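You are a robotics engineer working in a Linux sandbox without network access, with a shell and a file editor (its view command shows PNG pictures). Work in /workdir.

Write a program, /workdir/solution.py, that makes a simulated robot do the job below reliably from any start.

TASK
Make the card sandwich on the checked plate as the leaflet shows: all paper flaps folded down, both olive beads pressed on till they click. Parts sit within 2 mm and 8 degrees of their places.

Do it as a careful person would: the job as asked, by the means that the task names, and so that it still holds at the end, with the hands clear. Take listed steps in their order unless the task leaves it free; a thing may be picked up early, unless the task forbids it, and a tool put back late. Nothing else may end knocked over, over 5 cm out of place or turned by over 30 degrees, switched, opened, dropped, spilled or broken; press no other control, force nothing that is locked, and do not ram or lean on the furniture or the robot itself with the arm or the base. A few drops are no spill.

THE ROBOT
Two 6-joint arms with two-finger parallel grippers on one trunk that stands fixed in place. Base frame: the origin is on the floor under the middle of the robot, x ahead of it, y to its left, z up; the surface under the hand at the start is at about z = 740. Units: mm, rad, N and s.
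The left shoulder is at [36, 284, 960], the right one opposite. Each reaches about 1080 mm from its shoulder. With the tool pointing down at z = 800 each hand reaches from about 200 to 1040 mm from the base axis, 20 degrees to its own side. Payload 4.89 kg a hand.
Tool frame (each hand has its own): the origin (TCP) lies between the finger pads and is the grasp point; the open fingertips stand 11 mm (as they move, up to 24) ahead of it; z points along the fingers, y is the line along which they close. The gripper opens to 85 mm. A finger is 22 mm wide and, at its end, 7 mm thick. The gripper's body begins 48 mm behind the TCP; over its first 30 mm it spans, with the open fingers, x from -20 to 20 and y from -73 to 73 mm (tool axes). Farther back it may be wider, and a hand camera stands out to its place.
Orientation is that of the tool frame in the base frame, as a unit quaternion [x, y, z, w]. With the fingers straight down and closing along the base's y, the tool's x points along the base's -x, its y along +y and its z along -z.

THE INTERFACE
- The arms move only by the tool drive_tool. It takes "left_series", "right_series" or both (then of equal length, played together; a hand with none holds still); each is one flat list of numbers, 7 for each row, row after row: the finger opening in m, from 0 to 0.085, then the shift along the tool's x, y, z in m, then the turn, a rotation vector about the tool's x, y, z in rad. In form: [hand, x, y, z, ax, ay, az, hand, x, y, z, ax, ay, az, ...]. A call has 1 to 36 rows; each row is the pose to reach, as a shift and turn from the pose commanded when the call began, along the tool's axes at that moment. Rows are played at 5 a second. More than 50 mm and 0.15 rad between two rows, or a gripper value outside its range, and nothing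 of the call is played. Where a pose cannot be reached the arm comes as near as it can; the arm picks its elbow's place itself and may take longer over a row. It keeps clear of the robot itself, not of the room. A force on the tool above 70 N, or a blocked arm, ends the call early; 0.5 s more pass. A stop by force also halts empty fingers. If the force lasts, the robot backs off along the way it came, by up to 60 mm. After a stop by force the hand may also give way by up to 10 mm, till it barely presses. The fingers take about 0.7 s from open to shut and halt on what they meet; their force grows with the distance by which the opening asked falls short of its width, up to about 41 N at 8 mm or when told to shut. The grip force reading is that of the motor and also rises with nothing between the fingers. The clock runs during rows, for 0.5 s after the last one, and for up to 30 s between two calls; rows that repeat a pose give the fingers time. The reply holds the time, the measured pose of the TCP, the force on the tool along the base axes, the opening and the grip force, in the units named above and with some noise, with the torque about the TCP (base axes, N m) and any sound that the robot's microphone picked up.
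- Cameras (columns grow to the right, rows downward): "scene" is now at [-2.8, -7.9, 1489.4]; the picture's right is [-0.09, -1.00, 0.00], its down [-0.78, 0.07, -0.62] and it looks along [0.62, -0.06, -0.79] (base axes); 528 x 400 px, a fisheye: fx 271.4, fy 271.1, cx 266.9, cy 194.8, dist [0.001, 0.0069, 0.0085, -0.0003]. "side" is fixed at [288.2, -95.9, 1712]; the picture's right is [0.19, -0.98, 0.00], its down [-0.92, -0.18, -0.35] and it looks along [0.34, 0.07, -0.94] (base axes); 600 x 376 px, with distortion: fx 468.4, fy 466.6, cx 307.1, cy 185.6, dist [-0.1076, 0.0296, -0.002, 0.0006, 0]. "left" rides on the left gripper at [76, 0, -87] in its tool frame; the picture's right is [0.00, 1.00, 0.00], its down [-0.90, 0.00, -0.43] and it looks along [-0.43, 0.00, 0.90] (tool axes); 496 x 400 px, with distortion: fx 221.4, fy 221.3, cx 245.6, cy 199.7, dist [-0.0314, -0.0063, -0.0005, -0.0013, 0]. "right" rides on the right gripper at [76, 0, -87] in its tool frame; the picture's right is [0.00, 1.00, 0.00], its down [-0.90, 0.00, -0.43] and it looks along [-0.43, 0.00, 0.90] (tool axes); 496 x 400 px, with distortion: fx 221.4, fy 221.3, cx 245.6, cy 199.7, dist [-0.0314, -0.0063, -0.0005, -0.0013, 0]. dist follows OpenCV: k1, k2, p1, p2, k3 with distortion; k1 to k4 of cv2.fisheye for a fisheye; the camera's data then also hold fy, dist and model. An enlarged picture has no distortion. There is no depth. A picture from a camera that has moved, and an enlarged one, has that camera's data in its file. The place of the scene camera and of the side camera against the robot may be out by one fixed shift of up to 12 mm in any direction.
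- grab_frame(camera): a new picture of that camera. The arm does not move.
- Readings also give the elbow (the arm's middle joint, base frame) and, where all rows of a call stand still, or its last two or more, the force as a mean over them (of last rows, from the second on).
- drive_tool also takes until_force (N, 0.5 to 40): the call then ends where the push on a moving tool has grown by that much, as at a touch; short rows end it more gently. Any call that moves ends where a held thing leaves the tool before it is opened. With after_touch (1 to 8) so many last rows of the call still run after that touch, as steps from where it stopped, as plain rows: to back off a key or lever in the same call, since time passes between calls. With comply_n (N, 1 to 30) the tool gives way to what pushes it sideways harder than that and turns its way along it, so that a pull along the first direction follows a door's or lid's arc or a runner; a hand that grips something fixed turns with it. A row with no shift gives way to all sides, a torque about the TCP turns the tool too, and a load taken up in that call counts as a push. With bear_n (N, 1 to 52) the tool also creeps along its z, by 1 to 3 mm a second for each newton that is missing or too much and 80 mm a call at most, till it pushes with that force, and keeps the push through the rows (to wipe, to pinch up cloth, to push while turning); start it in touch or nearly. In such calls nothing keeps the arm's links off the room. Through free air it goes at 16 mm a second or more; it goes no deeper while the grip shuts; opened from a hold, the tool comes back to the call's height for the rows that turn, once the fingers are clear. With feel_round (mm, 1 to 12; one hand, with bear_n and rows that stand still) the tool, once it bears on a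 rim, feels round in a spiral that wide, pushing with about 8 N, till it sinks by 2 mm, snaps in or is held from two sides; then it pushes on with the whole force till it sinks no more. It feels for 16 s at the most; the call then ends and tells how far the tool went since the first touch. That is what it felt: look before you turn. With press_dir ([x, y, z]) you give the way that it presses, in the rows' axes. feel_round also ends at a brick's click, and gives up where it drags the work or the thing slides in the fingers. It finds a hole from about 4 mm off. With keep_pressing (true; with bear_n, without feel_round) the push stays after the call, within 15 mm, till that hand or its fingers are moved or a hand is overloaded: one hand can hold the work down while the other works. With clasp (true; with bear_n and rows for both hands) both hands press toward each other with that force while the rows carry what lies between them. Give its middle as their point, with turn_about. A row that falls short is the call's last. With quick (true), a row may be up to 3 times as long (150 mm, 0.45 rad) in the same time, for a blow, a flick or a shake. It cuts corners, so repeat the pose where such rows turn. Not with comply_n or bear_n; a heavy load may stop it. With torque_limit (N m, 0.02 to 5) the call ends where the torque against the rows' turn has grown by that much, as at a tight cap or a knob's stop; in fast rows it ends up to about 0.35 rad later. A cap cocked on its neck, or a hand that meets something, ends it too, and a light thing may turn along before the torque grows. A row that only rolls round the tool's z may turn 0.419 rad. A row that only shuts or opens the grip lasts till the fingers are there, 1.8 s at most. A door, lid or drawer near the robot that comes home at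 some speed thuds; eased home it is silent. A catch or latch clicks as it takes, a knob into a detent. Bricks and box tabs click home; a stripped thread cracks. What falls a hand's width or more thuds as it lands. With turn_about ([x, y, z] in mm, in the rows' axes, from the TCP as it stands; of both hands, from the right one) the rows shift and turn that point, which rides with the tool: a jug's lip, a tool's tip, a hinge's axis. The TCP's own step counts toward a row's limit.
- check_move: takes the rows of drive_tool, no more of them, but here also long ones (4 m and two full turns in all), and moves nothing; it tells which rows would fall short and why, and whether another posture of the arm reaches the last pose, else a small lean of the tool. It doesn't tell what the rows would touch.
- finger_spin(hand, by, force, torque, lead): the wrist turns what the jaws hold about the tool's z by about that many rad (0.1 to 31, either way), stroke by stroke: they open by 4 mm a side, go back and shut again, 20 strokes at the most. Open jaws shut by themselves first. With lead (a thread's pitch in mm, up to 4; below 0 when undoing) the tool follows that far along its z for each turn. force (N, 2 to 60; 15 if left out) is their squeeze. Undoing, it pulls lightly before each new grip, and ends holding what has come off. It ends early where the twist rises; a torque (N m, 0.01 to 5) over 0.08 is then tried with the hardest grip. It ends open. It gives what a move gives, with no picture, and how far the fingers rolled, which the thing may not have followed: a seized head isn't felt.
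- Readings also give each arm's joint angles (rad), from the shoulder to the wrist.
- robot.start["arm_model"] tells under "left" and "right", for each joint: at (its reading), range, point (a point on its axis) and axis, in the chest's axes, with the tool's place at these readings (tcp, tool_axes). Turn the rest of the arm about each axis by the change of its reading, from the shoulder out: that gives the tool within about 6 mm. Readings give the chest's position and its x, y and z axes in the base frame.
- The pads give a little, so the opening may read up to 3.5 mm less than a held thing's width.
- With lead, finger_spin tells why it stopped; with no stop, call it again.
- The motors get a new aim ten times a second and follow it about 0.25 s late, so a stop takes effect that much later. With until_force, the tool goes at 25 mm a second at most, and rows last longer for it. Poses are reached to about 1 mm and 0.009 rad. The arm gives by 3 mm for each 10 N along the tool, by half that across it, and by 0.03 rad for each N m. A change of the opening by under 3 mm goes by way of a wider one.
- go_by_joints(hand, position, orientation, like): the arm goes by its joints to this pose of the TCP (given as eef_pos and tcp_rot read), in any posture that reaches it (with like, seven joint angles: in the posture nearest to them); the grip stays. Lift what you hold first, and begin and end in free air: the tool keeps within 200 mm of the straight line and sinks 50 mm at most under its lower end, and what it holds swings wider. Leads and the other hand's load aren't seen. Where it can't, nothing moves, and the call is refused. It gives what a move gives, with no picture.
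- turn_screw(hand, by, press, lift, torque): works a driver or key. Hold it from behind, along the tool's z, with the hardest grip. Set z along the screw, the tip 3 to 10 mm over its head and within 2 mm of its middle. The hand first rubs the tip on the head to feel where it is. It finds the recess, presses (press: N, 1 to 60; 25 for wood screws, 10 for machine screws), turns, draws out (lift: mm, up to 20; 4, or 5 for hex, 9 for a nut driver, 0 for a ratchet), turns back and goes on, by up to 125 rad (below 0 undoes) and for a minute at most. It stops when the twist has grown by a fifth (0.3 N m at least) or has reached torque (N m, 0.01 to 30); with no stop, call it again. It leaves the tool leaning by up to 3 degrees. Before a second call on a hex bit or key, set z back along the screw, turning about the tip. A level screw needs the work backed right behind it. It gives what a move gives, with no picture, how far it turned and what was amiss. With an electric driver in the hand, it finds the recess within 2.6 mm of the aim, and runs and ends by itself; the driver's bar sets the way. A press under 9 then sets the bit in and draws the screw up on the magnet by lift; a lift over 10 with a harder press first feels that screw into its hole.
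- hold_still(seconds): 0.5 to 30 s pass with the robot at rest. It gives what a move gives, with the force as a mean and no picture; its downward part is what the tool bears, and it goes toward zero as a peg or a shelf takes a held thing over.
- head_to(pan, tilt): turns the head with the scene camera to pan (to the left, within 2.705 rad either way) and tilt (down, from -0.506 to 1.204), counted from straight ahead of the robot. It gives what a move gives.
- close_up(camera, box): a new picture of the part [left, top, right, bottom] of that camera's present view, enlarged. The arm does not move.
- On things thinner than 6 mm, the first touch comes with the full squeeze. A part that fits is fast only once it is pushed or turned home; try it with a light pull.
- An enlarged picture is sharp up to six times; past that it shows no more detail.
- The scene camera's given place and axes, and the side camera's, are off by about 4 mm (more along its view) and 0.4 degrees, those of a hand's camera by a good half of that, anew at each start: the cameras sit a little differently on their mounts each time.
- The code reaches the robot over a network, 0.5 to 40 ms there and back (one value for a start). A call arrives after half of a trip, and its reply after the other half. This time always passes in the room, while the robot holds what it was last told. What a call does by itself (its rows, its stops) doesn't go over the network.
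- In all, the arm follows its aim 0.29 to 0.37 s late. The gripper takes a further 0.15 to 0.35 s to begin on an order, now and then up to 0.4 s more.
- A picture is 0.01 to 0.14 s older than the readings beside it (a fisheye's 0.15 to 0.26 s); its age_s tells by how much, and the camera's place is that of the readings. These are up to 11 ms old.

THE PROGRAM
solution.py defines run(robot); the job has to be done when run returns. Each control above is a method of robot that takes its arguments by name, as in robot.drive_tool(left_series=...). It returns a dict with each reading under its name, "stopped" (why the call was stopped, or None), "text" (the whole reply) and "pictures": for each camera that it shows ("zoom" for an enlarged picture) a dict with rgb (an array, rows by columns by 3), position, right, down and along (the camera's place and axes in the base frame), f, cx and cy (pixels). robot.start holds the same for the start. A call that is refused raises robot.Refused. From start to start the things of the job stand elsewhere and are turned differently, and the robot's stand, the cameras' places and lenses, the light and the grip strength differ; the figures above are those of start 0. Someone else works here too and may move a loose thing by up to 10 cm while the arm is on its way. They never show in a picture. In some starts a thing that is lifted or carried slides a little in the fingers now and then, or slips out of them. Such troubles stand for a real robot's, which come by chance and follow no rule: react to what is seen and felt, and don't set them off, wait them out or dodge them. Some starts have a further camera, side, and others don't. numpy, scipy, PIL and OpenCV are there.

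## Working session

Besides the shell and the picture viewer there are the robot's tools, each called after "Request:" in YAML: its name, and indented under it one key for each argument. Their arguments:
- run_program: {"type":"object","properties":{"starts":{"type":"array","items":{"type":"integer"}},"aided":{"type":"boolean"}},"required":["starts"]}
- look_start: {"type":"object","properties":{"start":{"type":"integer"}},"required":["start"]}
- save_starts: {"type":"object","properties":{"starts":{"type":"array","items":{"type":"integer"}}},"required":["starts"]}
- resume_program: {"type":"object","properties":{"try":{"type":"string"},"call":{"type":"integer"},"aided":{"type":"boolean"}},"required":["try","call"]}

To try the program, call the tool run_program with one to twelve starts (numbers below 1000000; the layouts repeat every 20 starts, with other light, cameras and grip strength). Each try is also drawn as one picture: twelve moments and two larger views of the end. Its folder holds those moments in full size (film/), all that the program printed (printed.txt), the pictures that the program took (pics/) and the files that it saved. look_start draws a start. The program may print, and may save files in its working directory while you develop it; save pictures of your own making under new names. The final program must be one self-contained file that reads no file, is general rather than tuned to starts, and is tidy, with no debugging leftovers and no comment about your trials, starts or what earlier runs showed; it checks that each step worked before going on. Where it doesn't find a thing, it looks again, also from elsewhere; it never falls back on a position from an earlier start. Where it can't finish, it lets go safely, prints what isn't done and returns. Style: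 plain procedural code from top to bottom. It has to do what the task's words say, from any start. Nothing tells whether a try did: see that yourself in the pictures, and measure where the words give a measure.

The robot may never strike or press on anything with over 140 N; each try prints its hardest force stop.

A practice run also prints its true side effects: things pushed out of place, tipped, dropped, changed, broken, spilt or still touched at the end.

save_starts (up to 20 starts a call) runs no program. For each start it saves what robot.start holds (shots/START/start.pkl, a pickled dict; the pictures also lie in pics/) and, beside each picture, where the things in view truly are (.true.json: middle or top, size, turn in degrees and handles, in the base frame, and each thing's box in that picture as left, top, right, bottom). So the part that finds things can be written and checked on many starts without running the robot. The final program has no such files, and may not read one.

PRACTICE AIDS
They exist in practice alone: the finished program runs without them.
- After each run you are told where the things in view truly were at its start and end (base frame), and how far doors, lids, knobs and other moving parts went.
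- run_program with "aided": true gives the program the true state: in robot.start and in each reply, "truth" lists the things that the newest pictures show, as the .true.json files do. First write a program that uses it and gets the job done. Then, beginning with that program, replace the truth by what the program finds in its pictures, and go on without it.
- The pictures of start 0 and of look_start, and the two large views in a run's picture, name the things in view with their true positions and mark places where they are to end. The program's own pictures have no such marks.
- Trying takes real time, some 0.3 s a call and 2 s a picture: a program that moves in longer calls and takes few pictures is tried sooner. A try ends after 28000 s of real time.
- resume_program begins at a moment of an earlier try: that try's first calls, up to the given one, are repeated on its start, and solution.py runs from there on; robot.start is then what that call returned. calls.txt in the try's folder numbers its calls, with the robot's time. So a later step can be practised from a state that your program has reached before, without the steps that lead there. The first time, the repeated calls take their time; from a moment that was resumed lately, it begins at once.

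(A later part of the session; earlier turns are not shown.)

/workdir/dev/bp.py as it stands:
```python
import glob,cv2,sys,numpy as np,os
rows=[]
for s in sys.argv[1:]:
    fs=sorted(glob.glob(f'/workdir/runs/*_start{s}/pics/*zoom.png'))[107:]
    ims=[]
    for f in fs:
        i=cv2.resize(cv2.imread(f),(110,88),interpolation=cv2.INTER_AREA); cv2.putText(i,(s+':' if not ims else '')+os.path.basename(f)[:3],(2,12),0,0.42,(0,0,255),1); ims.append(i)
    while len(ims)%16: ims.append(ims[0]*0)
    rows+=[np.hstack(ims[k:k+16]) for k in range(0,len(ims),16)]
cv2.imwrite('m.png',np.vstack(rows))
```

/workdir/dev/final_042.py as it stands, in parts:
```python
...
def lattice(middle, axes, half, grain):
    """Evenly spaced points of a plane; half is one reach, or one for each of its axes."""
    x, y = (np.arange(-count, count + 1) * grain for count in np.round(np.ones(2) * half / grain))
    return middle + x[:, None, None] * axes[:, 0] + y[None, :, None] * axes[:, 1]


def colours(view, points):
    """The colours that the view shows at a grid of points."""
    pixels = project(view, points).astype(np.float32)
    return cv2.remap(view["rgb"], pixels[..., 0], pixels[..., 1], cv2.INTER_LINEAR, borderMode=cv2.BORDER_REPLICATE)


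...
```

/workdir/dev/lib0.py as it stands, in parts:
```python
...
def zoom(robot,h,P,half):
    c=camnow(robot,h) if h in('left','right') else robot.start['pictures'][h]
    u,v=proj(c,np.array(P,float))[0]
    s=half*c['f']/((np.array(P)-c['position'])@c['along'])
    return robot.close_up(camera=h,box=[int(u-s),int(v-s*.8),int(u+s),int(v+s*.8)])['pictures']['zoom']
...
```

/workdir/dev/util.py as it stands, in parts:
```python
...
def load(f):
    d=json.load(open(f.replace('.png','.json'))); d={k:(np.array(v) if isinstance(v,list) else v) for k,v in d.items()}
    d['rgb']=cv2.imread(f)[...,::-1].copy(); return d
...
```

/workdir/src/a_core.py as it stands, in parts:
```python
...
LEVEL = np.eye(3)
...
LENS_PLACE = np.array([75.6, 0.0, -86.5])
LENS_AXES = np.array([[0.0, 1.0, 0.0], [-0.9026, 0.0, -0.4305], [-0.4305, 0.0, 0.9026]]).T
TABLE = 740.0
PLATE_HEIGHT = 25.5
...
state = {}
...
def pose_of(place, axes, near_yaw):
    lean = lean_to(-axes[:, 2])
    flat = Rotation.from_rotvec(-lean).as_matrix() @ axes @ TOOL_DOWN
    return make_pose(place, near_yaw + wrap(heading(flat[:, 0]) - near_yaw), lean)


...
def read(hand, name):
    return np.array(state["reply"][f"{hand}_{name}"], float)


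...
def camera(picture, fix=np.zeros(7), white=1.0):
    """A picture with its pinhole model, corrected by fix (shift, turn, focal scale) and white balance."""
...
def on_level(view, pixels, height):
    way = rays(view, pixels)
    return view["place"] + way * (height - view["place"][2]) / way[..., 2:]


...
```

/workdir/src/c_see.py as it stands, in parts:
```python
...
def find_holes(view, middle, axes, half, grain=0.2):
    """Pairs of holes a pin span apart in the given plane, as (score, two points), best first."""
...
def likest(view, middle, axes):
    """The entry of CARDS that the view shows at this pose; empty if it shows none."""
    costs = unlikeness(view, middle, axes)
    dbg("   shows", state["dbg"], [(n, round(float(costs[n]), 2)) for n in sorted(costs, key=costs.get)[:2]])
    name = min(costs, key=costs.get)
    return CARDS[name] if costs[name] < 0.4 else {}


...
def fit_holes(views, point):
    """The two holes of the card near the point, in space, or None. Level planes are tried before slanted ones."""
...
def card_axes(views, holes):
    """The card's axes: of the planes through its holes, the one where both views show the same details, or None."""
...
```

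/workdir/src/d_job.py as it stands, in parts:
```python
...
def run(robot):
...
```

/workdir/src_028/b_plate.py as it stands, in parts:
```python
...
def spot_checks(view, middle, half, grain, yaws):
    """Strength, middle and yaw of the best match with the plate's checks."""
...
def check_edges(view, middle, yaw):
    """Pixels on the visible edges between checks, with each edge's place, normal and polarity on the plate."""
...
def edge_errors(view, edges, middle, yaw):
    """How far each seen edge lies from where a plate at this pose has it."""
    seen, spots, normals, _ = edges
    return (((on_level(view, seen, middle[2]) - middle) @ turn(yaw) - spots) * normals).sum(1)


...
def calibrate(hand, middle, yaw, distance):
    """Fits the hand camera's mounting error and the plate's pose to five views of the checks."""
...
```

```bash
cd /workdir/dev; cat > off.py <<'E'
import glob,json,sys,os,pickle,numpy as np,cv2
src=''.join(open(f).read() for f in sorted(glob.glob('/workdir/src/*.py')))+open('/workdir/dev/dbg.py').read()
exec(src,globals())
def pic(run,n):
    f=glob.glob(f'/workdir/runs/{run}/pics/{n:03d}_zoom.png')[0] if isinstance(n,int) else n
    d=json.load(open(f[:-4]+'.json')); d={k:np.array(v) if isinstance(v,list) else v for k,v in d.items()}
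    d['rgb']=cv2.imread(f)[...,::-1].copy(); return d
def zooms(run): return sorted(glob.glob(f'/workdir/runs/{run}/pics/*zoom.png'))
def quiet(on=True):
    global dbg
    dbg=(lambda *a:None) if on else _dbg
_dbg=dbg
def calib_from(run):
    """Repeats the calibration from a run's saved pictures."""
    global move,snap
    c=f'/workdir/runs/{run}/calib.pkl'
    if os.path.exists(c): state.update(pickle.load(open(c,'rb'))); return
    z=zooms(run); state.update(fix={},white={})
    view=camera(pic(run,z[0])); middle=on_level(view,view['centre'],TABLE+PLATE_HEIGHT)
    _,middle,yaw=spot_checks(view,middle,400,2.5,np.radians(np.arange(-45,45,3)))
    it=iter(z[1:]); m0,s0=move,snap
    move=lambda *a,**k:True; snap=lambda *a:pic(run,next(it))
    for h in('right','left'): assert calibrate(h,middle,yaw,230)
    move,snap=m0,s0; state['centre']=state['plate'][0]
    pickle.dump({k:state[k] for k in('fix','white','plate','centre')},open(c,'wb'))
E
cat > u1.py <<'E'
exec(open('off.py').read())
r='043_start131'; calib_from(r)
z=zooms(r)
P=np.array([733,90,765.])
for a,b in zip(z,z[1:]):
    pa,pb=pic(r,a),pic(r,b)
    if np.linalg.norm(pa['position']-[637,35,967])<8 and np.linalg.norm(pb['position']-[637,145,967])<8:
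        print(a[-12:],b[-12:])
        views=[camera(p,state['fix']['left'],state['white']['left']) for p in(pa,pb)]
        for v in views: print([(round(s,2),h[:,:2].round(1).tolist()) for s,h in find_holes(v,P,LEVEL,48)[:3]])
        h=fit_holes(views,P); print(h)
        if h is not None:
            ax=card_axes(views,h); print(ax)
            if ax is not None: [likest(v,h.mean(0),ax) for v in views]
cv2.imwrite('m.png',np.hstack([pic(r,n)['rgb'][...,::-1] for n in(294,297)]))
E
python u1.py
```

```text
[0] calib right [  0.17  -1.48  -0.45  -0.     0.    -0.01   0.   614.99 -35.17 765.57   0.     0.04] 0.002 0.05 882 [1.06 1.   0.9 ]
[0] calib left [  3.16  -1.3    3.63  -0.    -0.     0.01   0.   614.9  -35.02 764.7   -0.01   0.  ] -0.011 0.098 932 [1.11 1.   0.88]
294_zoom.png 297_zoom.png
[(np.float64(1.63), [[724.5, 102.6], [743.9, 78.2]]), (np.float64(1.12), [[730.2, 105.3], [743.9, 78.2]]), (np.float64(1.12), [[724.5, 102.6], [751.5, 86.2]])]
[(np.float64(1.55), [[723.1, 102.2], [742.5, 77.7]]), (np.float64(1.09), [[728.9, 104.8], [742.5, 77.7]]), (np.float64(1.07), [[723.1, 102.2], [750.1, 85.7]])]
[0] holes [2.77, 2.43, 1.58, 2.16, 1.55, 2.3, 2.45, 1.37, 2.0, 2.01]
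[[723.46 102.28 765.77]
 [742.64  77.97 765.99]]
[0] match 0.474
None
321_zoom.png 324_zoom.png
[(np.float64(1.64), [[724.5, 102.5], [743.9, 78.1]]), (np.float64(1.13), [[730.2, 105.2], [743.9, 78.1]]), (np.float64(1.12), [[724.5, 102.5], [751.6, 86.1]])]
[(np.float64(1.56), [[723.2, 102.0], [742.5, 77.6]]), (np.float64(1.11), [[728.9, 104.6], [742.5, 77.6]]), (np.float64(1.08), [[723.2, 102.0], [750.2, 85.6]])]
[0] holes [2.8, 1.76]
[[723.51 102.14 765.71]
 [742.64  77.83 766.04]]
[0] match 0.499
None
380_zoom.png 382_zoom.png
[(np.float64(1.65), [[724.4, 102.6], [743.8, 78.2]]), (np.float64(1.15), [[724.4, 102.6], [751.4, 86.2]]), (np.float64(1.14), [[730.2, 105.3], [743.8, 78.2]])]
[(np.float64(1.56), [[723.0, 102.0], [742.3, 77.6]]), (np.float64(1.09), [[728.8, 104.6], [742.3, 77.6]]), (np.float64(1.07), [[723.0, 102.0], [750.0, 85.6]])]
[0] holes [2.77, 2.44, 1.55, 2.14, 1.55, 2.27, 2.46]
[[723.29 102.16 765.92]
 [742.46  77.88 766.13]]
[0] match 0.452
None
439_zoom.png 441_zoom.png
[(np.float64(1.63), [[724.5, 102.5], [743.9, 78.2]]), (np.float64(1.13), [[730.2, 105.2], [743.9, 78.2]]), (np.float64(1.12), [[724.5, 102.5], [751.5, 86.1]])]
[(np.float64(1.56), [[723.2, 102.0], [742.5, 77.5]]), (np.float64(1.11), [[728.9, 104.6], [742.5, 77.5]]), (np.float64(1.08), [[723.2, 102.0], [750.2, 85.5]])]
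[0] holes [2.77, 1.78, 1.44, 2.36, 1.56, 2.18, 1.58, 2.29, 2.46, 1.99, 1.97, 1.81]
[[723.41 102.16 765.95]
 [742.52  77.86 766.27]]
[0] match 0.492
None
```

View /workdir/dev/m.png

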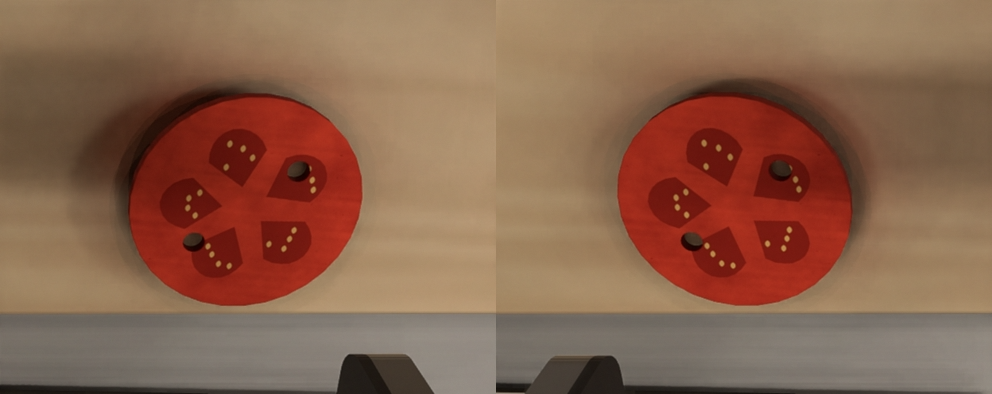

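```bash
cd /workdir/dev; nproc; cat > u2.py <<'E'
exec(open('off.py').read())
import multiprocessing as mp
def job(run):
    global move,snap,least_squares,dbg
    out=[]; dbg=lambda *a:None
    z=zooms(run); state.update(fix={},white={})
    view=camera(pic(run,z[0])); middle=on_level(view,view['centre'],TABLE+PLATE_HEIGHT)
    _,middle,yaw=spot_checks(view,middle,400,2.5,np.radians(np.arange(-45,45,3)))
    for h,fs in(('right',z[1:6]),('left',z[6:11])):
        recs=[];m,y=middle,yaw
        for f in fs:
            p=pic(run,f); _,m,y=spot_checks(camera(p),m,100,1.0,y+np.radians(np.arange(-2,3)))
            recs.append((p,check_edges(camera(p),m,y)))
        def errs(x): return [edge_errors(camera(s,x[:7]),e,x[7:10],x[10])-e[3]*x[11] for s,e in recs]
        fit=least_squares(lambda x:np.concatenate([*errs(x),[x[6]*20]]),np.r_[np.zeros(7),m,y,0],loss='soft_l1',f_scale=0.1,x_scale='jac')
        x=fit.x
        out.append(f"{run[4:]:9s} {h[0]} age {max(s['age_s'] for s,_ in recs):.2f} fix {x[:3]} roll {x[5]*1000:5.1f} plate {x[7:10]} yaw {x[10]*1000:5.1f} med {np.median(abs(fit.fun)):.3f} per view {np.array([np.median(abs(e)) for e in errs(x)])}")
    return out
runs=[os.path.basename(d) for d in sorted(glob.glob('/workdir/runs/04[234]_*'))]
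with mp.Pool(4) as p:
    for o in p.map(job,runs): print('\n'.join(o))
E
OMP_NUM_THREADS=1 python u2.py
```

```text
2
start120  r age 0.04 fix [ 0.11 -1.04  1.43] roll   2.0 plate [614.71 -35.3  765.16] yaw  -1.7 med 0.060 per view [0.05 0.06 0.09 0.05 0.09]
start120  l age 0.05 fix [-0.6  -0.88 -0.28] roll  -0.7 plate [614.82 -35.14 765.21] yaw   0.5 med 0.067 per view [0.06 0.05 0.07 0.07 0.1 ]
start121  r age 0.05 fix [-0.26  0.48  0.74] roll   2.8 plate [664.9  -35.4  765.39] yaw  -1.3 med 0.061 per view [0.05 0.05 0.07 0.05 0.13]
start121  l age 0.05 fix [-0.82 -2.    2.51] roll   3.5 plate [665.05 -35.39 765.13] yaw   0.7 med 0.050 per view [0.05 0.05 0.05 0.05 0.05]
start122  r age 0.06 fix [-1.2  -1.23 -1.68] roll  -3.9 plate [714.39 -84.76 766.12] yaw   0.8 med 0.073 per view [0.07 0.07 0.11 0.05 0.09]
start122  l age 0.05 fix [ 0.33 -1.52  0.39] roll   4.8 plate [714.46 -84.81 766.21] yaw  -2.7 med 0.063 per view [0.05 0.07 0.05 0.07 0.08]
start123  r age 0.05 fix [ 0.5  -1.76  0.52] roll   1.7 plate [565.09  65.07 765.28] yaw  -2.0 med 0.051 per view [0.06 0.05 0.05 0.04 0.05]
start123  l age 0.04 fix [-0.48  0.92 -1.27] roll  -5.1 plate [565.02  64.84 765.26] yaw   2.2 med 0.064 per view [0.06 0.05 0.08 0.06 0.07]
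start124  r age 0.05 fix [-1.45  1.19 -1.22] roll   2.4 plate [ 614.66 -134.72  765.62] yaw   0.1 med 0.048 per view [0.05 0.04 0.04 0.05 0.05]
start124  l age 0.04 fix [ 1.78 -0.59 -0.48] roll   3.1 plate [ 614.64 -134.86  765.3 ] yaw  -0.2 med 0.067 per view [0.06 0.09 0.08 0.07 0.05]
start125  r age 0.12 fix [ 1.97 -0.94  2.93] roll   1.4 plate [714.46 -84.61 765.07] yaw   0.8 med 0.066 per view [0.06 0.08 0.11 0.06 0.04]
start125  l age 0.13 fix [-0.43 -1.75  2.19] roll  -3.7 plate [714.66 -84.94 764.93] yaw   2.6 med 0.091 per view [0.06 0.13 0.08 0.11 0.1 ]
start126  r age 0.10 fix [ 0.05 -0.63  1.61] roll   0.2 plate [714.55 -35.78 765.93] yaw  -4.3 med 0.067 per view [0.05 0.05 0.06 0.07 0.14]
start126  l age 0.11 fix [ 0.32 -0.89  1.33] roll   7.5 plate [714.7  -35.48 765.44] yaw  -5.9 med 0.058 per view [0.06 0.05 0.05 0.07 0.05]
start127  r age 0.05 fix [-0.45 -3.93 -0.49] roll   0.9 plate [ 614.88 -134.64  765.44] yaw   0.7 med 0.059 per view [0.04 0.04 0.06 0.07 0.11]
start127  l age 0.04 fix [ 0.13  0.2  -3.28] roll  -3.6 plate [ 614.85 -134.77  765.65] yaw  -4.2 med 0.063 per view [0.05 0.05 0.09 0.06 0.12]
start128  r age 0.04 fix [0.12 1.13 0.27] roll   4.9 plate [664.87 -35.19 764.93] yaw  -2.0 med 0.063 per view [0.06 0.07 0.1  0.05 0.05]
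start128  l age 0.05 fix [-0.75 -0.05 -0.42] roll  -2.4 plate [664.9  -35.25 765.2 ] yaw   4.6 med 0.079 per view [0.05 0.14 0.09 0.09 0.08]
start129  r age 0.11 fix [ 0.82 -0.2   1.5 ] roll   2.2 plate [615.26 -84.66 765.61] yaw  -1.4 med 0.062 per view [0.06 0.05 0.04 0.09 0.1 ]
start129  l age 0.11 fix [-0.09  1.69  0.03] roll   1.3 plate [615.52 -84.53 765.46] yaw   0.7 med 0.086 per view [0.07 0.1  0.22 0.07 0.07]
start130  r age 0.04 fix [0.28 2.27 3.93] roll  -2.3 plate [664.95 -34.78 765.87] yaw   0.8 med 0.080 per view [0.05 0.13 0.15 0.07 0.05]
start130  l age 0.04 fix [ 0.21 -2.29  2.65] roll   5.1 plate [664.95 -34.75 764.6 ] yaw  -1.9 med 0.059 per view [0.04 0.03 0.07 0.06 0.12]
start131  r age 0.03 fix [ 0.17 -1.48 -0.45] roll  -5.0 plate [614.99 -35.17 765.57] yaw   1.7 med 0.050 per view [0.05 0.05 0.05 0.05 0.05]
start131  l age 0.04 fix [ 3.16 -1.3   3.63] roll  10.6 plate [614.9  -35.02 764.7 ] yaw -11.3 med 0.098 per view [0.05 0.11 0.09 0.16 0.11]
start132  r age 0.04 fix [ 0.76  0.14 -4.47] roll   4.6 plate [ 664.88 -135.08  766.2 ] yaw   0.3 med 0.064 per view [0.07 0.06 0.07 0.06 0.07]
start132  l age 0.05 fix [-0.96  0.91 -3.08] roll   0.1 plate [ 664.96 -134.9   765.22] yaw  -1.6 med 0.082 per view [0.07 0.12 0.12 0.09 0.04]
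start133  r age 0.13 fix [-0.27  1.28 -2.87] roll  -1.0 plate [615.3  -34.92 765.7 ] yaw  -1.8 med 0.082 per view [0.06 0.12 0.11 0.09 0.05]
start133  l age 0.13 fix [-0.87 -1.3   0.33] roll   2.4 plate [615.26 -34.88 765.65] yaw  -1.5 med 0.074 per view [0.04 0.05 0.1  0.07 0.16]
start134  r age 0.06 fix [-0.13 -1.68  1.11] roll  -2.7 plate [614.6  -34.73 765.37] yaw   2.5 med 0.069 per view [0.06 0.1  0.06 0.08 0.07]
start134  l age 0.05 fix [-0.65  0.51 -1.14] roll  -1.5 plate [614.54 -34.96 765.38] yaw  -1.3 med 0.086 per view [0.06 0.08 0.15 0.07 0.11]
start135  r age 0.04 fix [-3.17  2.09 -1.01] roll  -3.0 plate [615.54 -34.9  765.83] yaw   3.3 med 0.062 per view [0.06 0.06 0.11 0.05 0.05]
start135  l age 0.05 fix [-0.42 -0.53 -2.26] roll   1.6 plate [615.3  -34.88 765.6 ] yaw  -2.3 med 0.090 per view [0.05 0.19 0.08 0.12 0.09]
start136  r age 0.10 fix [ 1.86 -1.42 -2.43] roll   4.0 plate [714.9  -35.44 765.29] yaw  -2.2 med 0.050 per view [0.05 0.05 0.05 0.04 0.06]
start136  l age 0.10 fix [ 1.19  3.29 -0.93] roll   2.6 plate [714.94 -35.34 765.17] yaw  -0.8 med 0.060 per view [0.05 0.06 0.06 0.06 0.07]
start137  r age 0.04 fix [ 0.07 -0.74  0.13] roll   4.4 plate [614.97 -34.79 765.57] yaw  -4.1 med 0.088 per view [0.05 0.09 0.21 0.05 0.12]
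start137  l age 0.03 fix [ 1.07 -1.28  2.74] roll  11.9 plate [615.09 -34.86 765.83] yaw  -5.2 med 0.061 per view [0.06 0.05 0.08 0.05 0.07]
start138  r age 0.04 fix [-0.9  -0.24  0.87] roll  -4.8 plate [614.92 -35.07 765.54] yaw   2.8 med 0.061 per view [0.05 0.07 0.11 0.05 0.06]
start138  l age 0.04 fix [ 0.37 -0.91 -1.4 ] roll  -5.4 plate [614.91 -35.06 765.63] yaw   4.7 med 0.071 per view [0.07 0.05 0.07 0.07 0.14]
start139  r age 0.05 fix [-1.16  0.75 -0.56] roll  -0.1 plate [615.    14.47 765.39] yaw   2.8 med 0.056 per view [0.05 0.06 0.06 0.05 0.05]
start139  l age 0.05 fix [-0.22 -2.12 -2.16] roll   3.7 plate [615.16  14.49 765.04] yaw  -3.9 med 0.063 per view [0.06 0.07 0.06 0.07 0.06]
start131  r age 0.05 fix [ 0.01 -1.61 -0.57] roll  -5.8 plate [615.03 -35.15 765.66] yaw   2.8 med 0.053 per view [0.05 0.05 0.06 0.05 0.06]
start131  l age 0.04 fix [ 2.09 -1.17  4.04] roll   3.2 plate [614.93 -35.16 765.12] yaw  -2.9 med 0.068 per view [0.06 0.08 0.07 0.07 0.07]
start132  r age 0.04 fix [ 1.33  0.18 -3.23] roll   5.9 plate [ 664.76 -135.06  765.46] yaw  -1.2 med 0.054 per view [0.06 0.06 0.05 0.06 0.04]
start132  l age 0.04 fix [-0.95  1.08 -3.08] roll  -0.6 plate [ 664.9  -134.99  765.09] yaw  -0.9 med 0.054 per view [0.05 0.05 0.05 0.06 0.06]
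```

```bash
cd /workdir/dev; awk '{printf "%s:%s%s ", $1,$2,($4=="close_up"?"C":"")}' ../runs/043_start132/calls.txt | cut -d' ' -f312-400; cat > u3.py <<'E'
exec(open('off.py').read())
r='043_start132'
for f in zooms(r):
    n=int(f[-12:-9])
    if 357<=n<=440 and not(387<=n<=394 or 398<=n<=405):
        p=pic(r,f); A=np.stack([p['right'],p['down'],p['along']],1)@LENS_AXES.T
        print(n,'tcp',p['position']-A@LENS_PLACE,np.degrees(pose_of(p['position'],A,0)[3:]))
E
python u3.py; cat lf.py | head -40; python - <<'E'
import json
for t in json.load(open('/workdir/shots/12/pics/000_scene.true.json')) if True else []:
    if isinstance(t,dict) and 'flap' not in t['name']: print(t['name'],t.get('centre'),t.get('size'))
E
```

```text
312:488.8 313:492.9 314:492.9C 315:494.6 316:494.6C 317:497.0 318:497.0C 319:498.7 320:498.7C 321:500.4 322:500.4C 323:502.3 324:505.9 325:505.9C 326:507.8 327:507.8C 328:509.5 329:509.5C 330:512.1 331:512.1C 332:513.0 333:513.0C 334:514.0 335:514.0C 336:516.5 337:517.6 338:521.3 339:521.3C 340:522.9 341:523.0C 342:524.3 343:527.1 344:527.2C 345:527.2C 346:527.2C 347:527.2C 348:527.2C 349:527.2C 350:527.2C 351:527.3C 352:527.3C 353:531.7 354:534.7 355:534.7C 356:534.8C 357:534.8C 358:534.8C 359:534.8C 360:534.8C 361:534.8C 362:534.9C 363:534.9C 364:539.1 365:539.1C 366:540.8 367:540.8C 368:543.4 369:547.3 370:547.3C 371:549.0 372:549.0C 373:551.0 374:551.1C 375:552.8 376:552.8C 377:553.7 378:553.7C 379:555.4 380:557.0 381:557.0C 382:558.4 383:558.4C 384:559.6 385:559.6C 386:561.5 387:563.0 388:563.0C 389:564.5 390:564.5C 391:565.7 392:565.7C 393:567.2 394:568.8 395:568.9C 396:570.2 397:570.2C 398:571.2 399:571.2C 400:572.9
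357 tcp [635.22 -68.82 933.32] [-0.05  0.06 -0.03]
359 tcp [828.36  41.51 880.46] [-0.03  0.1  -0.04]
361 tcp [828.11 152.92 881.91] [-0.05  0.06 -0.01]
363 tcp [911.27 104.98 897.99] [ 0.06 -0.37 -0.01]
366 tcp [861.32  99.26 795.04] [ 0.13  0.05 -0.03]
368 tcp [840.2   44.81 863.66] [ 0.09 -0.2  -0.02]
370 tcp [839.78 154.   864.64] [ 0.07 -0.18 -0.  ]
372 tcp [863.54 -14.32 872.07] [-0.02 -0.36  0.01]
374 tcp [863.44 -15.27 872.26] [-0.05 -0.43  0.  ]
376 tcp [863.91 -16.17 872.12] [-0.12 -0.54  0.01]
381 tcp [ 919.16 -110.58  868.53] [-0.09 -0.17  0.11]
383 tcp [ 943.18 -206.28  837.73] [-0.1  -0.25  0.13]
386 tcp [ 634.33   54.94 1114.64] [-0.17  0.04 -0.  ]
397 tcp [ 634.99 -325.44 1114.35] [-0.07 -0.19  0.12]
407 tcp [647.05 -90.62 880.16] [0.1  0.03 0.1 ]
409 tcp [ 646.47 -201.89  880.57] [0.12 0.02 0.1 ]
412 tcp [ 648.22 -150.14  878.51] [ 0.13 -0.01 -0.03]
415 tcp [648.57 -39.76 879.35] [ 0.09 -0.04  0.  ]
417 tcp [868.53  -0.06 877.42] [ 0.04 -0.09 -0.01]
419 tcp [885.57 111.36 881.15] [ 0.1  -0.04  0.01]
421 tcp [911.66  96.66 885.38] [ 0.04 -0.37 -0.08]
424 tcp [908.17  77.92 878.22] [-0.13 -0.83 -6.44]
426 tcp [899.44 112.63 863.87] [-0.02  0.17  0.13]
428 tcp [916.8  101.13 871.51] [-0.08 -0.46  0.11]
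431 tcp [911.64  81.02 868.22] [ -0.35  -0.79 -13.04]
433 tcp [899.38 112.41 863.43] [-0.18 -0.25  0.13]
435 tcp [915.99 100.79 870.73] [-0.18 -0.32  0.12]
438 tcp [910.9   78.44 867.85] [-0.21 -0.87  0.12]
440 tcp [899.91 112.29 864.45] [-0.17  0.26  0.11]
import glob,cv2,numpy as np
ims=[]
for d in sorted(glob.glob('/workdir/runs/02[58]_*')):
    fs=sorted(glob.glob(d+'/pics/*zoom*.png'))
    if fs: ims.append(cv2.resize(cv2.imread(fs[0]),(400,360))[:200])
print(len(ims))
while len(ims)%4: ims.append(ims[0]*0)
cv2.imwrite('m.png',np.vstack([np.hstack(ims[i:i+4]) for i in range(0,len(ims),4)]))
```

```bash
cd /workdir; cat > solution.py <<'E'
def run(robot):
    r=robot.start
    print(r.get('stopped'))
    print('\n'.join(l[:400] for l in r['text'].split('\n') if not l.startswith(('right_','chest','head'))))
    print(r['right_eef_pos'],r['right_force'])
E
```

```text
(no output)
```

Request:
resume_program:
  try: "043_start132"
  call: 330

```text
start 132: the program ran to its end; ended at 512 s after 0 calls; force stops 0; side effects: none; picture: runs/045_start132/film.png
truly, at the start (base frame, mm): pale bread tile middle [607.0, 15.0, 767.0], turned -90.0 degrees; punched lettuce card middle [783.0, -365.0, 766.0], turned -86.0 degrees; punched ham card middle [783.0, 95.0, 766.0], turned -96.0 degrees; punched cheese card middle [783.0, -260.0, 766.0], turned -82.0 degrees; punched onion card middle [695.0, -365.0, 766.0], turned -93.0 degrees; dark bread tile middle [607.0, -285.0, 767.0], turned -90.0 degrees; punched bacon card middle [695.0, -10.0, 766.0], turned -86.0 degrees; punched tomato card middle [783.0, -10.0, 766.0], turned -96.0 degrees; punched egg card middle [695.0, 95.0, 766.0], turned -82.0 degrees; seeded bread tile middle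 [695.0, -260.0, 767.0], turned -90.0 degrees; olive bead middle [779.0, -176.0, 762.0], turned -127.0 degrees; olive bead middle [861.0, 99.0, 750.0], turned -44.0 degrees; dark bread tile right flap middle [607.0, -316.0, 775.0], turned to 67.0 degrees (shut 180.0, open 0.0); dark bread tile far flap middle [639.0, -285.0, 775.0], turned to 64.0 degrees (shut 180.0, open 0.0); dark bread tile near flap middle [574.0, -285.0, 775.0], turned to 60.0 degrees (shut 180.0, open 0.0); dark bread tile left flap middle [607.0, -255.0, 775.0], turned to 70.0 degrees (shut 180.0, open 0.0)
truly, at the end (base frame, mm): pale bread tile middle [665.0, -134.0, 769.0], turned -90.0 degrees; punched lettuce card middle [666.0, -134.0, 774.0], turned -90.0 degrees; punched ham card middle [666.0, -134.0, 777.0], turned -90.0 degrees; punched cheese card middle [666.0, -135.0, 780.0], turned -90.0 degrees; punched onion card middle [666.0, -135.0, 783.0], turned -90.0 degrees; dark bread tile middle [666.0, -135.0, 788.0], turned -90.0 degrees; punched bacon card middle [666.0, -135.0, 793.0], turned -89.0 degrees; punched tomato card middle [666.0, -135.0, 796.0], turned -90.0 degrees; punched egg card middle [666.0, -135.0, 799.0], turned -90.0 degrees; seeded bread tile middle [665.0, -135.0, 804.0], turned -90.0 degrees; olive bead middle [655.0, -124.0, 819.0], turned 157.0 degrees; olive bead middle [920.0, 57.0, 750.0], turned -44.0 degrees; sandwich leaflet middle [955.0, -208.0, 873.0], turned -93.0 degrees; dark bread tile far flap middle [691.0, -135.0, 791.0], turned to 180.0 degrees (shut 180.0, open 0.0); pale bread tile far flap middle [691.0, -134.0, 772.0], turned to 180.0 degrees (shut 180.0, open 0.0); dark bread tile left flap middle [666.0, -111.0, 791.0], turned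 to 180.0 degrees (shut 180.0, open 0.0)
truly, parts that move: dark bread tile right flap turns from 180 (shut) to 0 (open) degrees: 67 at the start, 66.9 to 180 on the way, 180 at the end; dark bread tile far flap turns from 180 (shut) to 0 (open) degrees: 64 at the start, 64 to 180 on the way, 180 at the end; dark bread tile near flap turns from 180 (shut) to 0 (open) degrees: 60 at the start, 60 to 180 on the way, 180 at the end; dark bread tile left flap turns from 180 (shut) to 0 (open) degrees: 70 at the start, 69.8 to 180 on the way, 180 at the end; pale bread tile right flap turns from 180 (shut) to 0 (open) degrees: 67 at the start, 67 to 180 on the way, 180 at the end; pale bread tile near flap turns from 180 (shut) to 0 (open) degrees: 60 at the start, 60 to 180 on the way, 180 at the end; pale bread tile far flap turns from 180 (shut) to 0 (open) degrees: 64 at the start, 64 to 180 on the way, 180 at the end; pale bread tile left flap turns from 180 (shut) to 0 (open) degrees: 70 at the start, 69.9 to 180 on the way, 180 at the end
None
clock: 512.1
left_eef_pos: [863.5, -14.3, 872.5]
left_tcp_rot: [0.0, 1.0, 0.0, 0.003]
left_force: [0.2, -0.6, 0.0]
left_ft_torque: [-0.01, 0.0, 0.01]
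left_opening: 85.1
left_grasp_force: 0.0
left_joint angles: [0.349, 1.372, 0.0, 0.019, 1.398, 1.573, 0.347]
left_elbow: [446.9, 269.4, 1045.0]
left hand out of reach, approached as far as the arm can: row 4 (row 4: joint 3 at its end (1 is at the shoulder); short by 8.0 mm and 0.0 rad)
left joints allow a turn about the tool's z of: [3.316, -2.618]
[450.3, -420.2, 1000.4] [0.6, -0.1, -0.4]
```

```bash
cd /workdir; cat > solution.py <<'E'
def run(robot):
    r=robot.start
    print(r.get('stopped'))
    print('\n'.join(l[:400] for l in r['text'].split('\n') if not l.startswith(('left_','chest','head'))))
    print(r['left_eef_pos'],r['left_force'])
E
cd dev; python bp.py 130 139; python - <<'E'
import pickle,json,glob,numpy as np
s=pickle.load(open('/workdir/shots/12/start.pkl','rb'))
for h in('left','right'): print(s['arm_model'][h])
for k in range(20):
    L=P=None
    for f in glob.glob(f'/workdir/shots/{k}/pics/*.true.json'):
        d=json.load(open(f)); d=d if isinstance(d,list) else next(v for v in d.values() if isinstance(v,list))
        for t in d:
            if 'leaflet' in t['name']: L=t
            if 'plate' in t['name']: P=t
    if L and P: print(k,P.get('centre') or P.get('top'),np.subtract(L['centre'],[*(P.get('centre') or P.get('top'))[:2],0]),L.get('size'),L.get('yaw'),L.get('tilt'))
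    else: print(k,L,P)
E
```

```text
{'at': [0.31102, 0.17453, 0.0, 1.63677, 1.81183, 1.57062, 0.31154], 'range': [[-2.96706, 2.96706], [-1.65806, 1.95477], [0.0, 0.0], [0.03491, 2.86234], [-1.15192, 4.76475], [-2.96706, 2.96706], [-3.05433, 3.05433]], 'point': [[60.0, 420.0, 0.0], [17.8, 288.6, 0.0], [17.8, 288.6, 0.0], [128.1, 390.7, 418.5], [490.6, 274.2, 325.2], [451.7, 153.3, 325.2], [547.0, 122.7, 225.2]], 'axis': [[0.0, 0.0, -1.0], [0.306, 0.952, 0.0], [0.0, 0.0, 0.0], [0.306, 0.952, 0.0], [-0.306, -0.952, 0.0], [0.952, -0.306, 0.0004], [-0.0003, 0.0004, 1.0]], 'slides': [False, False, False, False, False, False, False], 'tcp': [547.0, 122.6, 83.2], 'tool_axes': [[-1.0, -0.0006, -0.0003], [-0.0006, 1.0, -0.0004], [0.0003, -0.0004, -1.0]]}
{'at': [-0.28571, 0.0274, 0.0, 1.87413, 1.90066, 1.56992, -0.28693], 'range': [[-2.96706, 2.96706], [-1.65806, 1.95477], [0.0, 0.0], [0.03491, 2.86234], [-1.15192, 4.76475], [-2.96706, 2.96706], [-3.05433, 3.05433]], 'point': [[60.0, -420.0, 0.0], [98.9, -287.6, 0.0], [98.9, -287.6, 0.0], [73.2, -416.6, 424.8], [428.9, -521.1, 297.5], [464.7, -399.2, 297.5], [560.6, -427.3, 197.5]], 'axis': [[0.0, 0.0, 1.0], [0.2819, 0.9595, 0.0], [0.0, 0.0, 0.0], [0.2819, 0.9595, 0.0], [-0.2819, -0.9595, 0.0], [-0.9595, 0.2819, 0.0008], [-0.0005, 0.0011, -1.0]], 'slides': [False, False, False, False, False, False, False], 'tcp': [560.5, -427.2, 55.4], 'tool_axes': [[-1.0, -0.0012, 0.0005], [-0.0012, 1.0, 0.0011], [-0.0005, 0.0011, -1.0]]}
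0 None None
1 None None
2 None None
3 None None
4 None None
5 None None
6 None None
7 None None
8 None None
9 None None
10 None None
11 None None
12 None None
13 None None
14 None None
15 None None
16 None None
17 None None
18 None None
19 None None
```

Request:
resume_program:
  try: "043_start132"
  call: 340

```text
start 132: the program ran to its end; ended at 523 s after 0 calls; force stops 1, the hardest at 70 N; side effects: club leaflet is still touched; picture: runs/046_start132/film.png
truly, at the start (base frame, mm): pale bread tile middle [607.0, 15.0, 767.0], turned -90.0 degrees; punched lettuce card middle [783.0, -365.0, 766.0], turned -86.0 degrees; punched ham card middle [783.0, 95.0, 766.0], turned -96.0 degrees; punched cheese card middle [783.0, -260.0, 766.0], turned -82.0 degrees; punched onion card middle [695.0, -365.0, 766.0], turned -93.0 degrees; dark bread tile middle [607.0, -285.0, 767.0], turned -90.0 degrees; punched bacon card middle [695.0, -10.0, 766.0], turned -86.0 degrees; punched tomato card middle [783.0, -10.0, 766.0], turned -96.0 degrees; punched egg card middle [695.0, 95.0, 766.0], turned -82.0 degrees; seeded bread tile middle [695.0, -260.0, 767.0], turned -90.0 degrees; olive bead middle [779.0, -176.0, 762.0], turned -127.0 degrees; olive bead middle [861.0, 99.0, 750.0], turned -44.0 degrees; dark bread tile right flap middle [607.0, -316.0, 775.0], turned to 67.0 degrees (shut 180.0, open 0.0); dark bread tile far flap middle [639.0, -285.0, 775.0], turned to 64.0 degrees (shut 180.0, open 0.0); dark bread tile near flap middle [574.0, -285.0, 775.0], turned to 60.0 degrees (shut 180.0, open 0.0); dark bread tile left flap middle [607.0, -255.0, 775.0], turned to 70.0 degrees (shut 180.0, open 0.0)
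truly, at the end (base frame, mm): pale bread tile middle [665.0, -134.0, 769.0], turned -90.0 degrees; dark bread tile middle [666.0, -135.0, 788.0], turned -90.0 degrees; punched bacon card middle [666.0, -135.0, 793.0], turned -89.0 degrees; seeded bread tile middle [665.0, -135.0, 804.0], turned -90.0 degrees; olive bead middle [655.0, -124.0, 819.0], turned 157.0 degrees; olive bead middle [920.0, 57.0, 750.0], turned -44.0 degrees; sandwich leaflet middle [1004.0, -237.0, 873.0], turned -90.0 degrees; sandwich parts board middle [695.0, -135.0, 752.0], turned -90.0 degrees; checked plate middle [666.0, -135.0, 786.0], turned -90.0 degrees; dark bread tile near flap middle [641.0, -135.0, 791.0], turned to 180.0 degrees (shut 180.0, open 0.0); pale bread tile near flap middle [640.0, -134.0, 772.0], turned to 180.0 degrees (shut 180.0, open 0.0); yellow napkin middle [781.0, 340.0, 763.0], its own corners [[733.0, 355.0, 740.0], [703.0, 306.0, 792.0], [880.0, 319.0, 768.0], [821.0, 305.0, 740.0]], 20% lying open
truly, parts that move: dark bread tile right flap turns from 180 (shut) to 0 (open) degrees: 67 at the start, 67 to 67 on the way, 67 at the end; dark bread tile far flap turns from 180 (shut) to 0 (open) degrees: 64 at the start, 64 to 64 on the way, 64 at the end; dark bread tile near flap turns from 180 (shut) to 0 (open) degrees: 60 at the start, 60 to 180 on the way, 180 at the end; dark bread tile left flap turns from 180 (shut) to 0 (open) degrees: 70 at the start, 70 to 70 on the way, 70 at the end; pale bread tile near flap turns from 180 (shut) to 0 (open) degrees: 180 at the start, 180 to 180 on the way, 180 at the end
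stopped in row 6 (right hand): the force on the tool passed its limit at 70 N (the readings are from after the stop); the commanded pose is now the measured one
clock: 522.9
right_eef_pos: [943.4, -206.2, 837.8]
right_tcp_rot: [-0.001, 1.0, -0.001, 0.003]
right_force: [-2.1, 0.5, 3.1]
right_ft_torque: [-0.05, -0.03, -0.02]
right_opening: 85.4
right_grasp_force: 0.9
right_joint angles: [0.091, 1.272, 0.0, 0.312, 1.59, 1.574, 0.089]
right_elbow: [464.4, -372.1, 1084.2]
right joints allow a turn about the tool's z of: [2.967, -3.142]
stops so far: 1, the hardest at 70 N
stopped in row 6 (right hand): the force on the tool passed its limit at 70 N (the readings are from after the stop); the commanded pose is now the measured one
[861.7, -17.4, 891.1] [0.2, -0.6, 0.0]
```

View /workdir/dev/m.png

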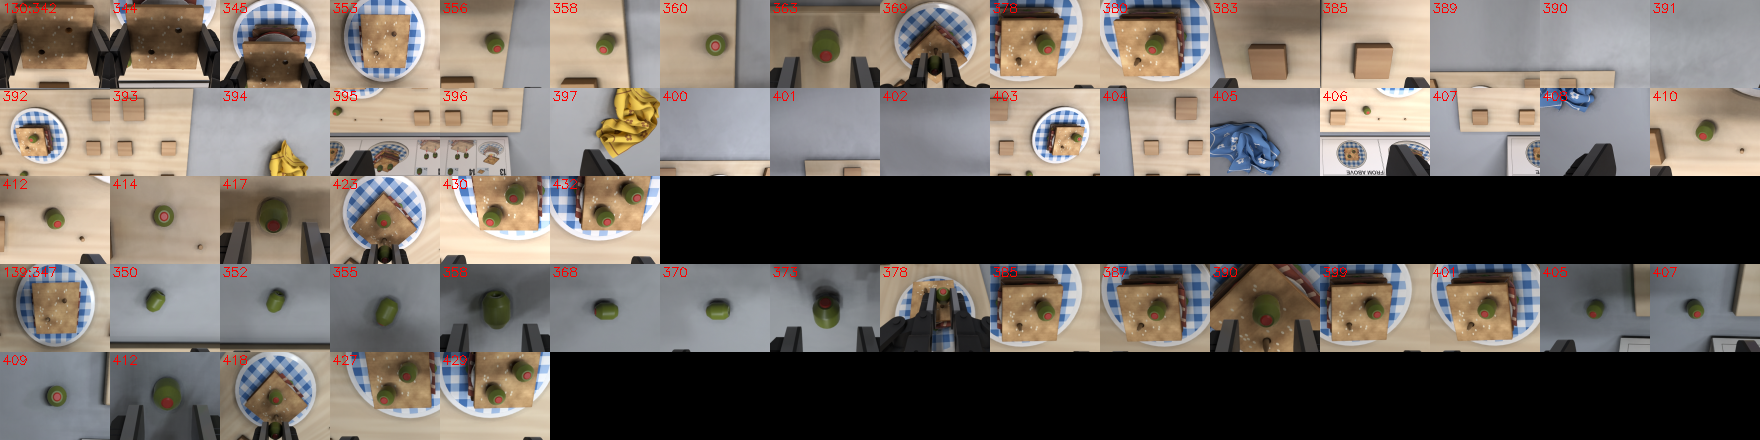

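```bash
cd /workdir; cp dev/final_042.py solution.py; cd dev; cat > u4.py <<'E'
exec(open('off.py').read())
quiet()
ims=[]
for d in sorted(glob.glob('/workdir/runs/04[23]_*')):
    r=os.path.basename(d); calib_from(r); z=zooms(r); c=state['centre']
    v=camera(pic(r,z[0]))
    # table-level rectification of the scene close-up, corrected by the plate's offset
    _,m,_=spot_checks(v,c,60,2.0,[0.0])
    pts=lattice(np.r_[m[:2],TABLE]+[130,0,0],LEVEL,(230,430),2.0)
    im=colours(v,pts)[::-1,::-1,::-1].clip(0,255).astype('u1').copy()
    for x in(150,200,250,300): cv2.line(im,(0,(360-x)//2),(430,(360-x)//2),(0,0,255),1) if x==200 else cv2.line(im,(0,(360-x)//2),(40,(360-x)//2),(0,0,255),1)
    cv2.putText(im,r[-3:],(2,225),0,0.5,(0,0,255),1); ims.append(im)
cv2.imwrite('m.png',np.vstack([np.hstack(ims[k:k+4]) for k in range(0,20,4)]))
E
python u4.py
```

```text
(no output)
```

View /workdir/dev/m.png

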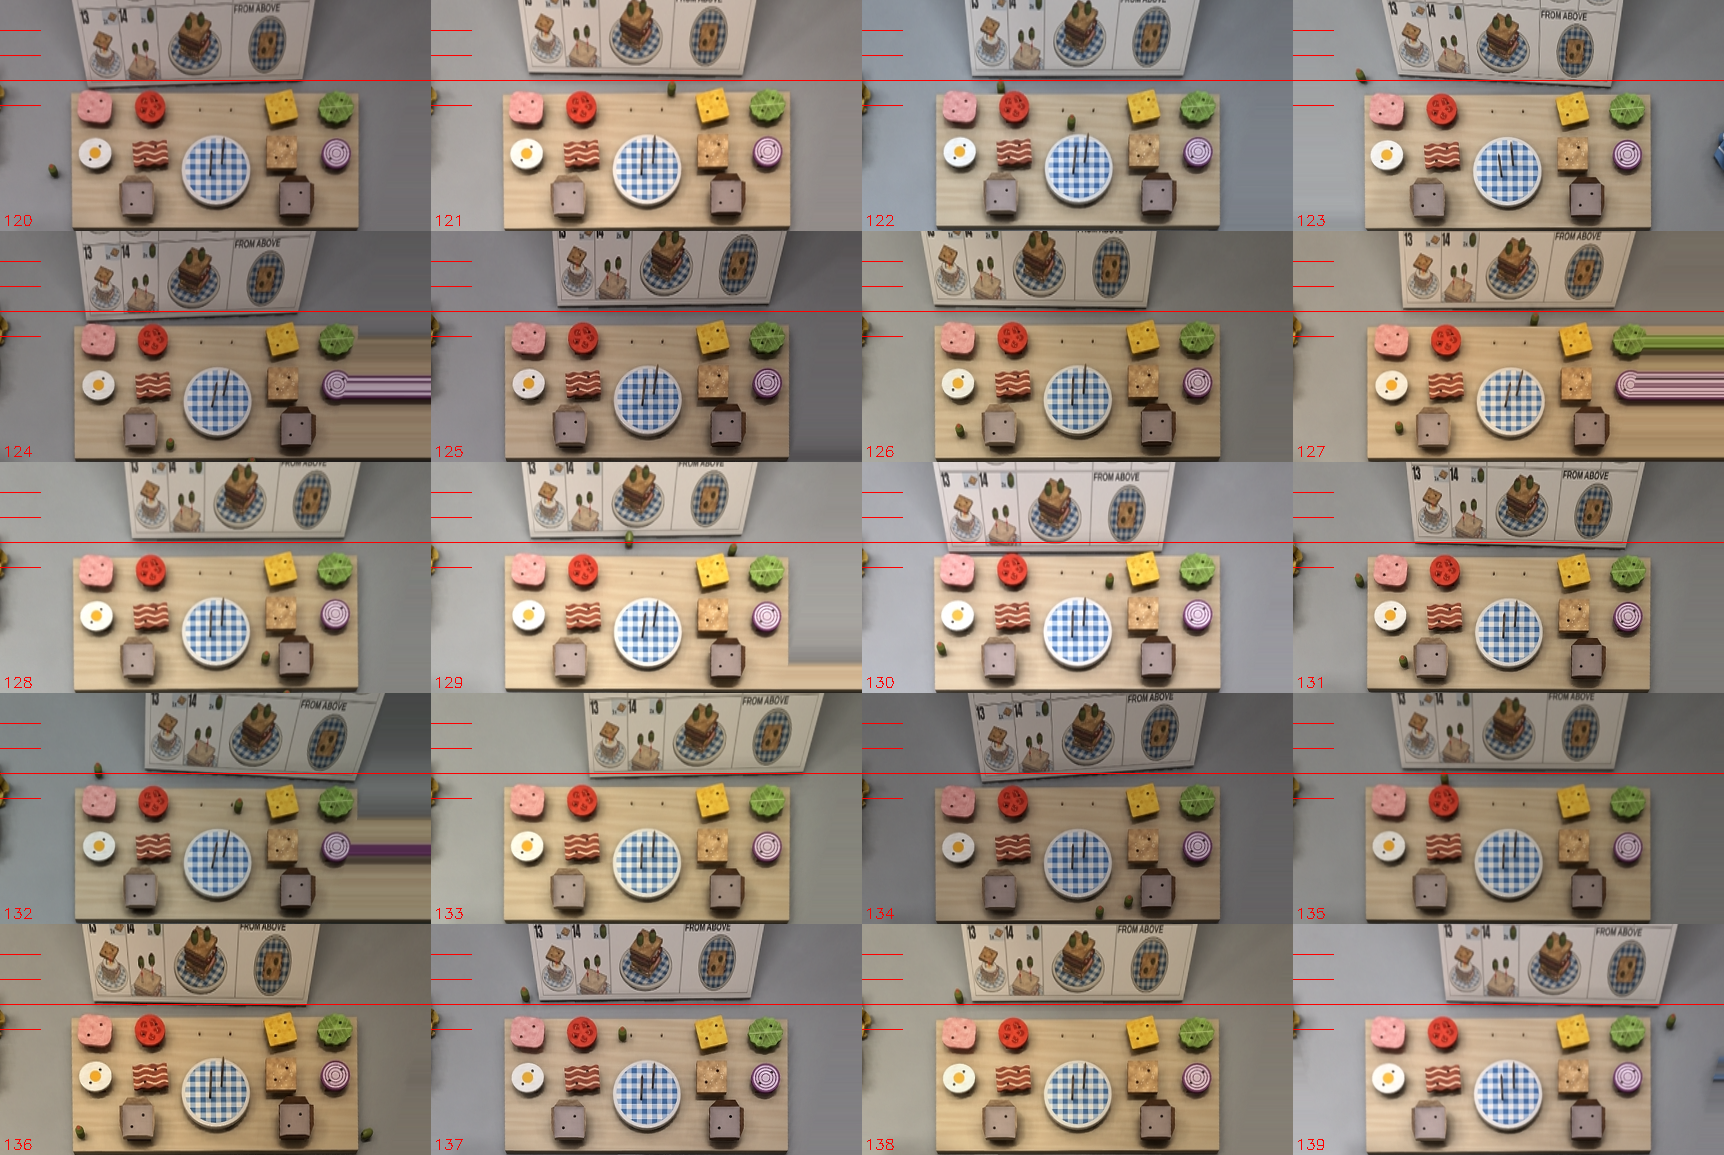

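```bash
cd /workdir/dev; cat > seq.py <<'E'
import sys,difflib,glob
def seq(r): return ''.join({'close_up':'C','drive_tool':'d'}.get(l.split()[3],'x') for l in open(glob.glob(f'/workdir/runs/{r}/calls.txt')[0]) if len(l.split())>3)
import re
def norm(s): return [len(m) for m in re.findall(r'd*C',s)]
for r in sys.argv[1:]: print(r,''.join(str(min(n-1,9)) for n in norm(seq(r))[29:]))
E
python seq.py 043_start133 043_start134 043_start130 043_start139 042_start121 042_start128
```

```text
043_start133 212310625421231062123106212310611231061123106254212310611231061123106212310511124812112471
043_start134 212310625421231062123106212310611231061123106254212310611231061123106212310511124912112481
043_start130 21231062542123106212310621231061123151123106112310625421231061123106112310621231062112481212000000002000000001112461
043_start139 212310625425421231062123106212310611231061123106254212310611231061123106212310521128124512812112571
042_start121 21231062542123106212310621231061123106112310306254212310611231061123105212310611124712112461
042_start128 21231062542123106212310621231061123106112310625411212410611231061123105212310511124912112481
```

```bash
cd /workdir/dev; cat > bp4.py <<'E'
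import glob,cv2,sys,numpy as np,os
w=int(sys.argv[1]); c=int(sys.argv[2]); ims=[]
for a in sys.argv[3:]:
    r,i,j=a.split(':')
    for f in sorted(glob.glob(f'/workdir/runs/{r}/pics/*zoom.png'))[29+int(i):29+int(j)]:
        m=cv2.resize(cv2.imread(f),(w,w*4//5),interpolation=cv2.INTER_AREA); m=(255*(m/255)**0.7).astype('u1'); cv2.putText(m,r[-3:]+':'+os.path.basename(f)[:3],(2,14),0,0.5,(0,0,255),1); ims.append(m)
    while len(ims)%c: ims.append(ims[0]*0)
cv2.imwrite('m.png',np.vstack([np.hstack(ims[k:k+c]) for k in range(0,len(ims),c)]))
E
python bp4.py 240 7 043_start130:33:40 043_start139:7:14 042_start121:40:47 042_start128:44:51
```

```text
(no output)
```

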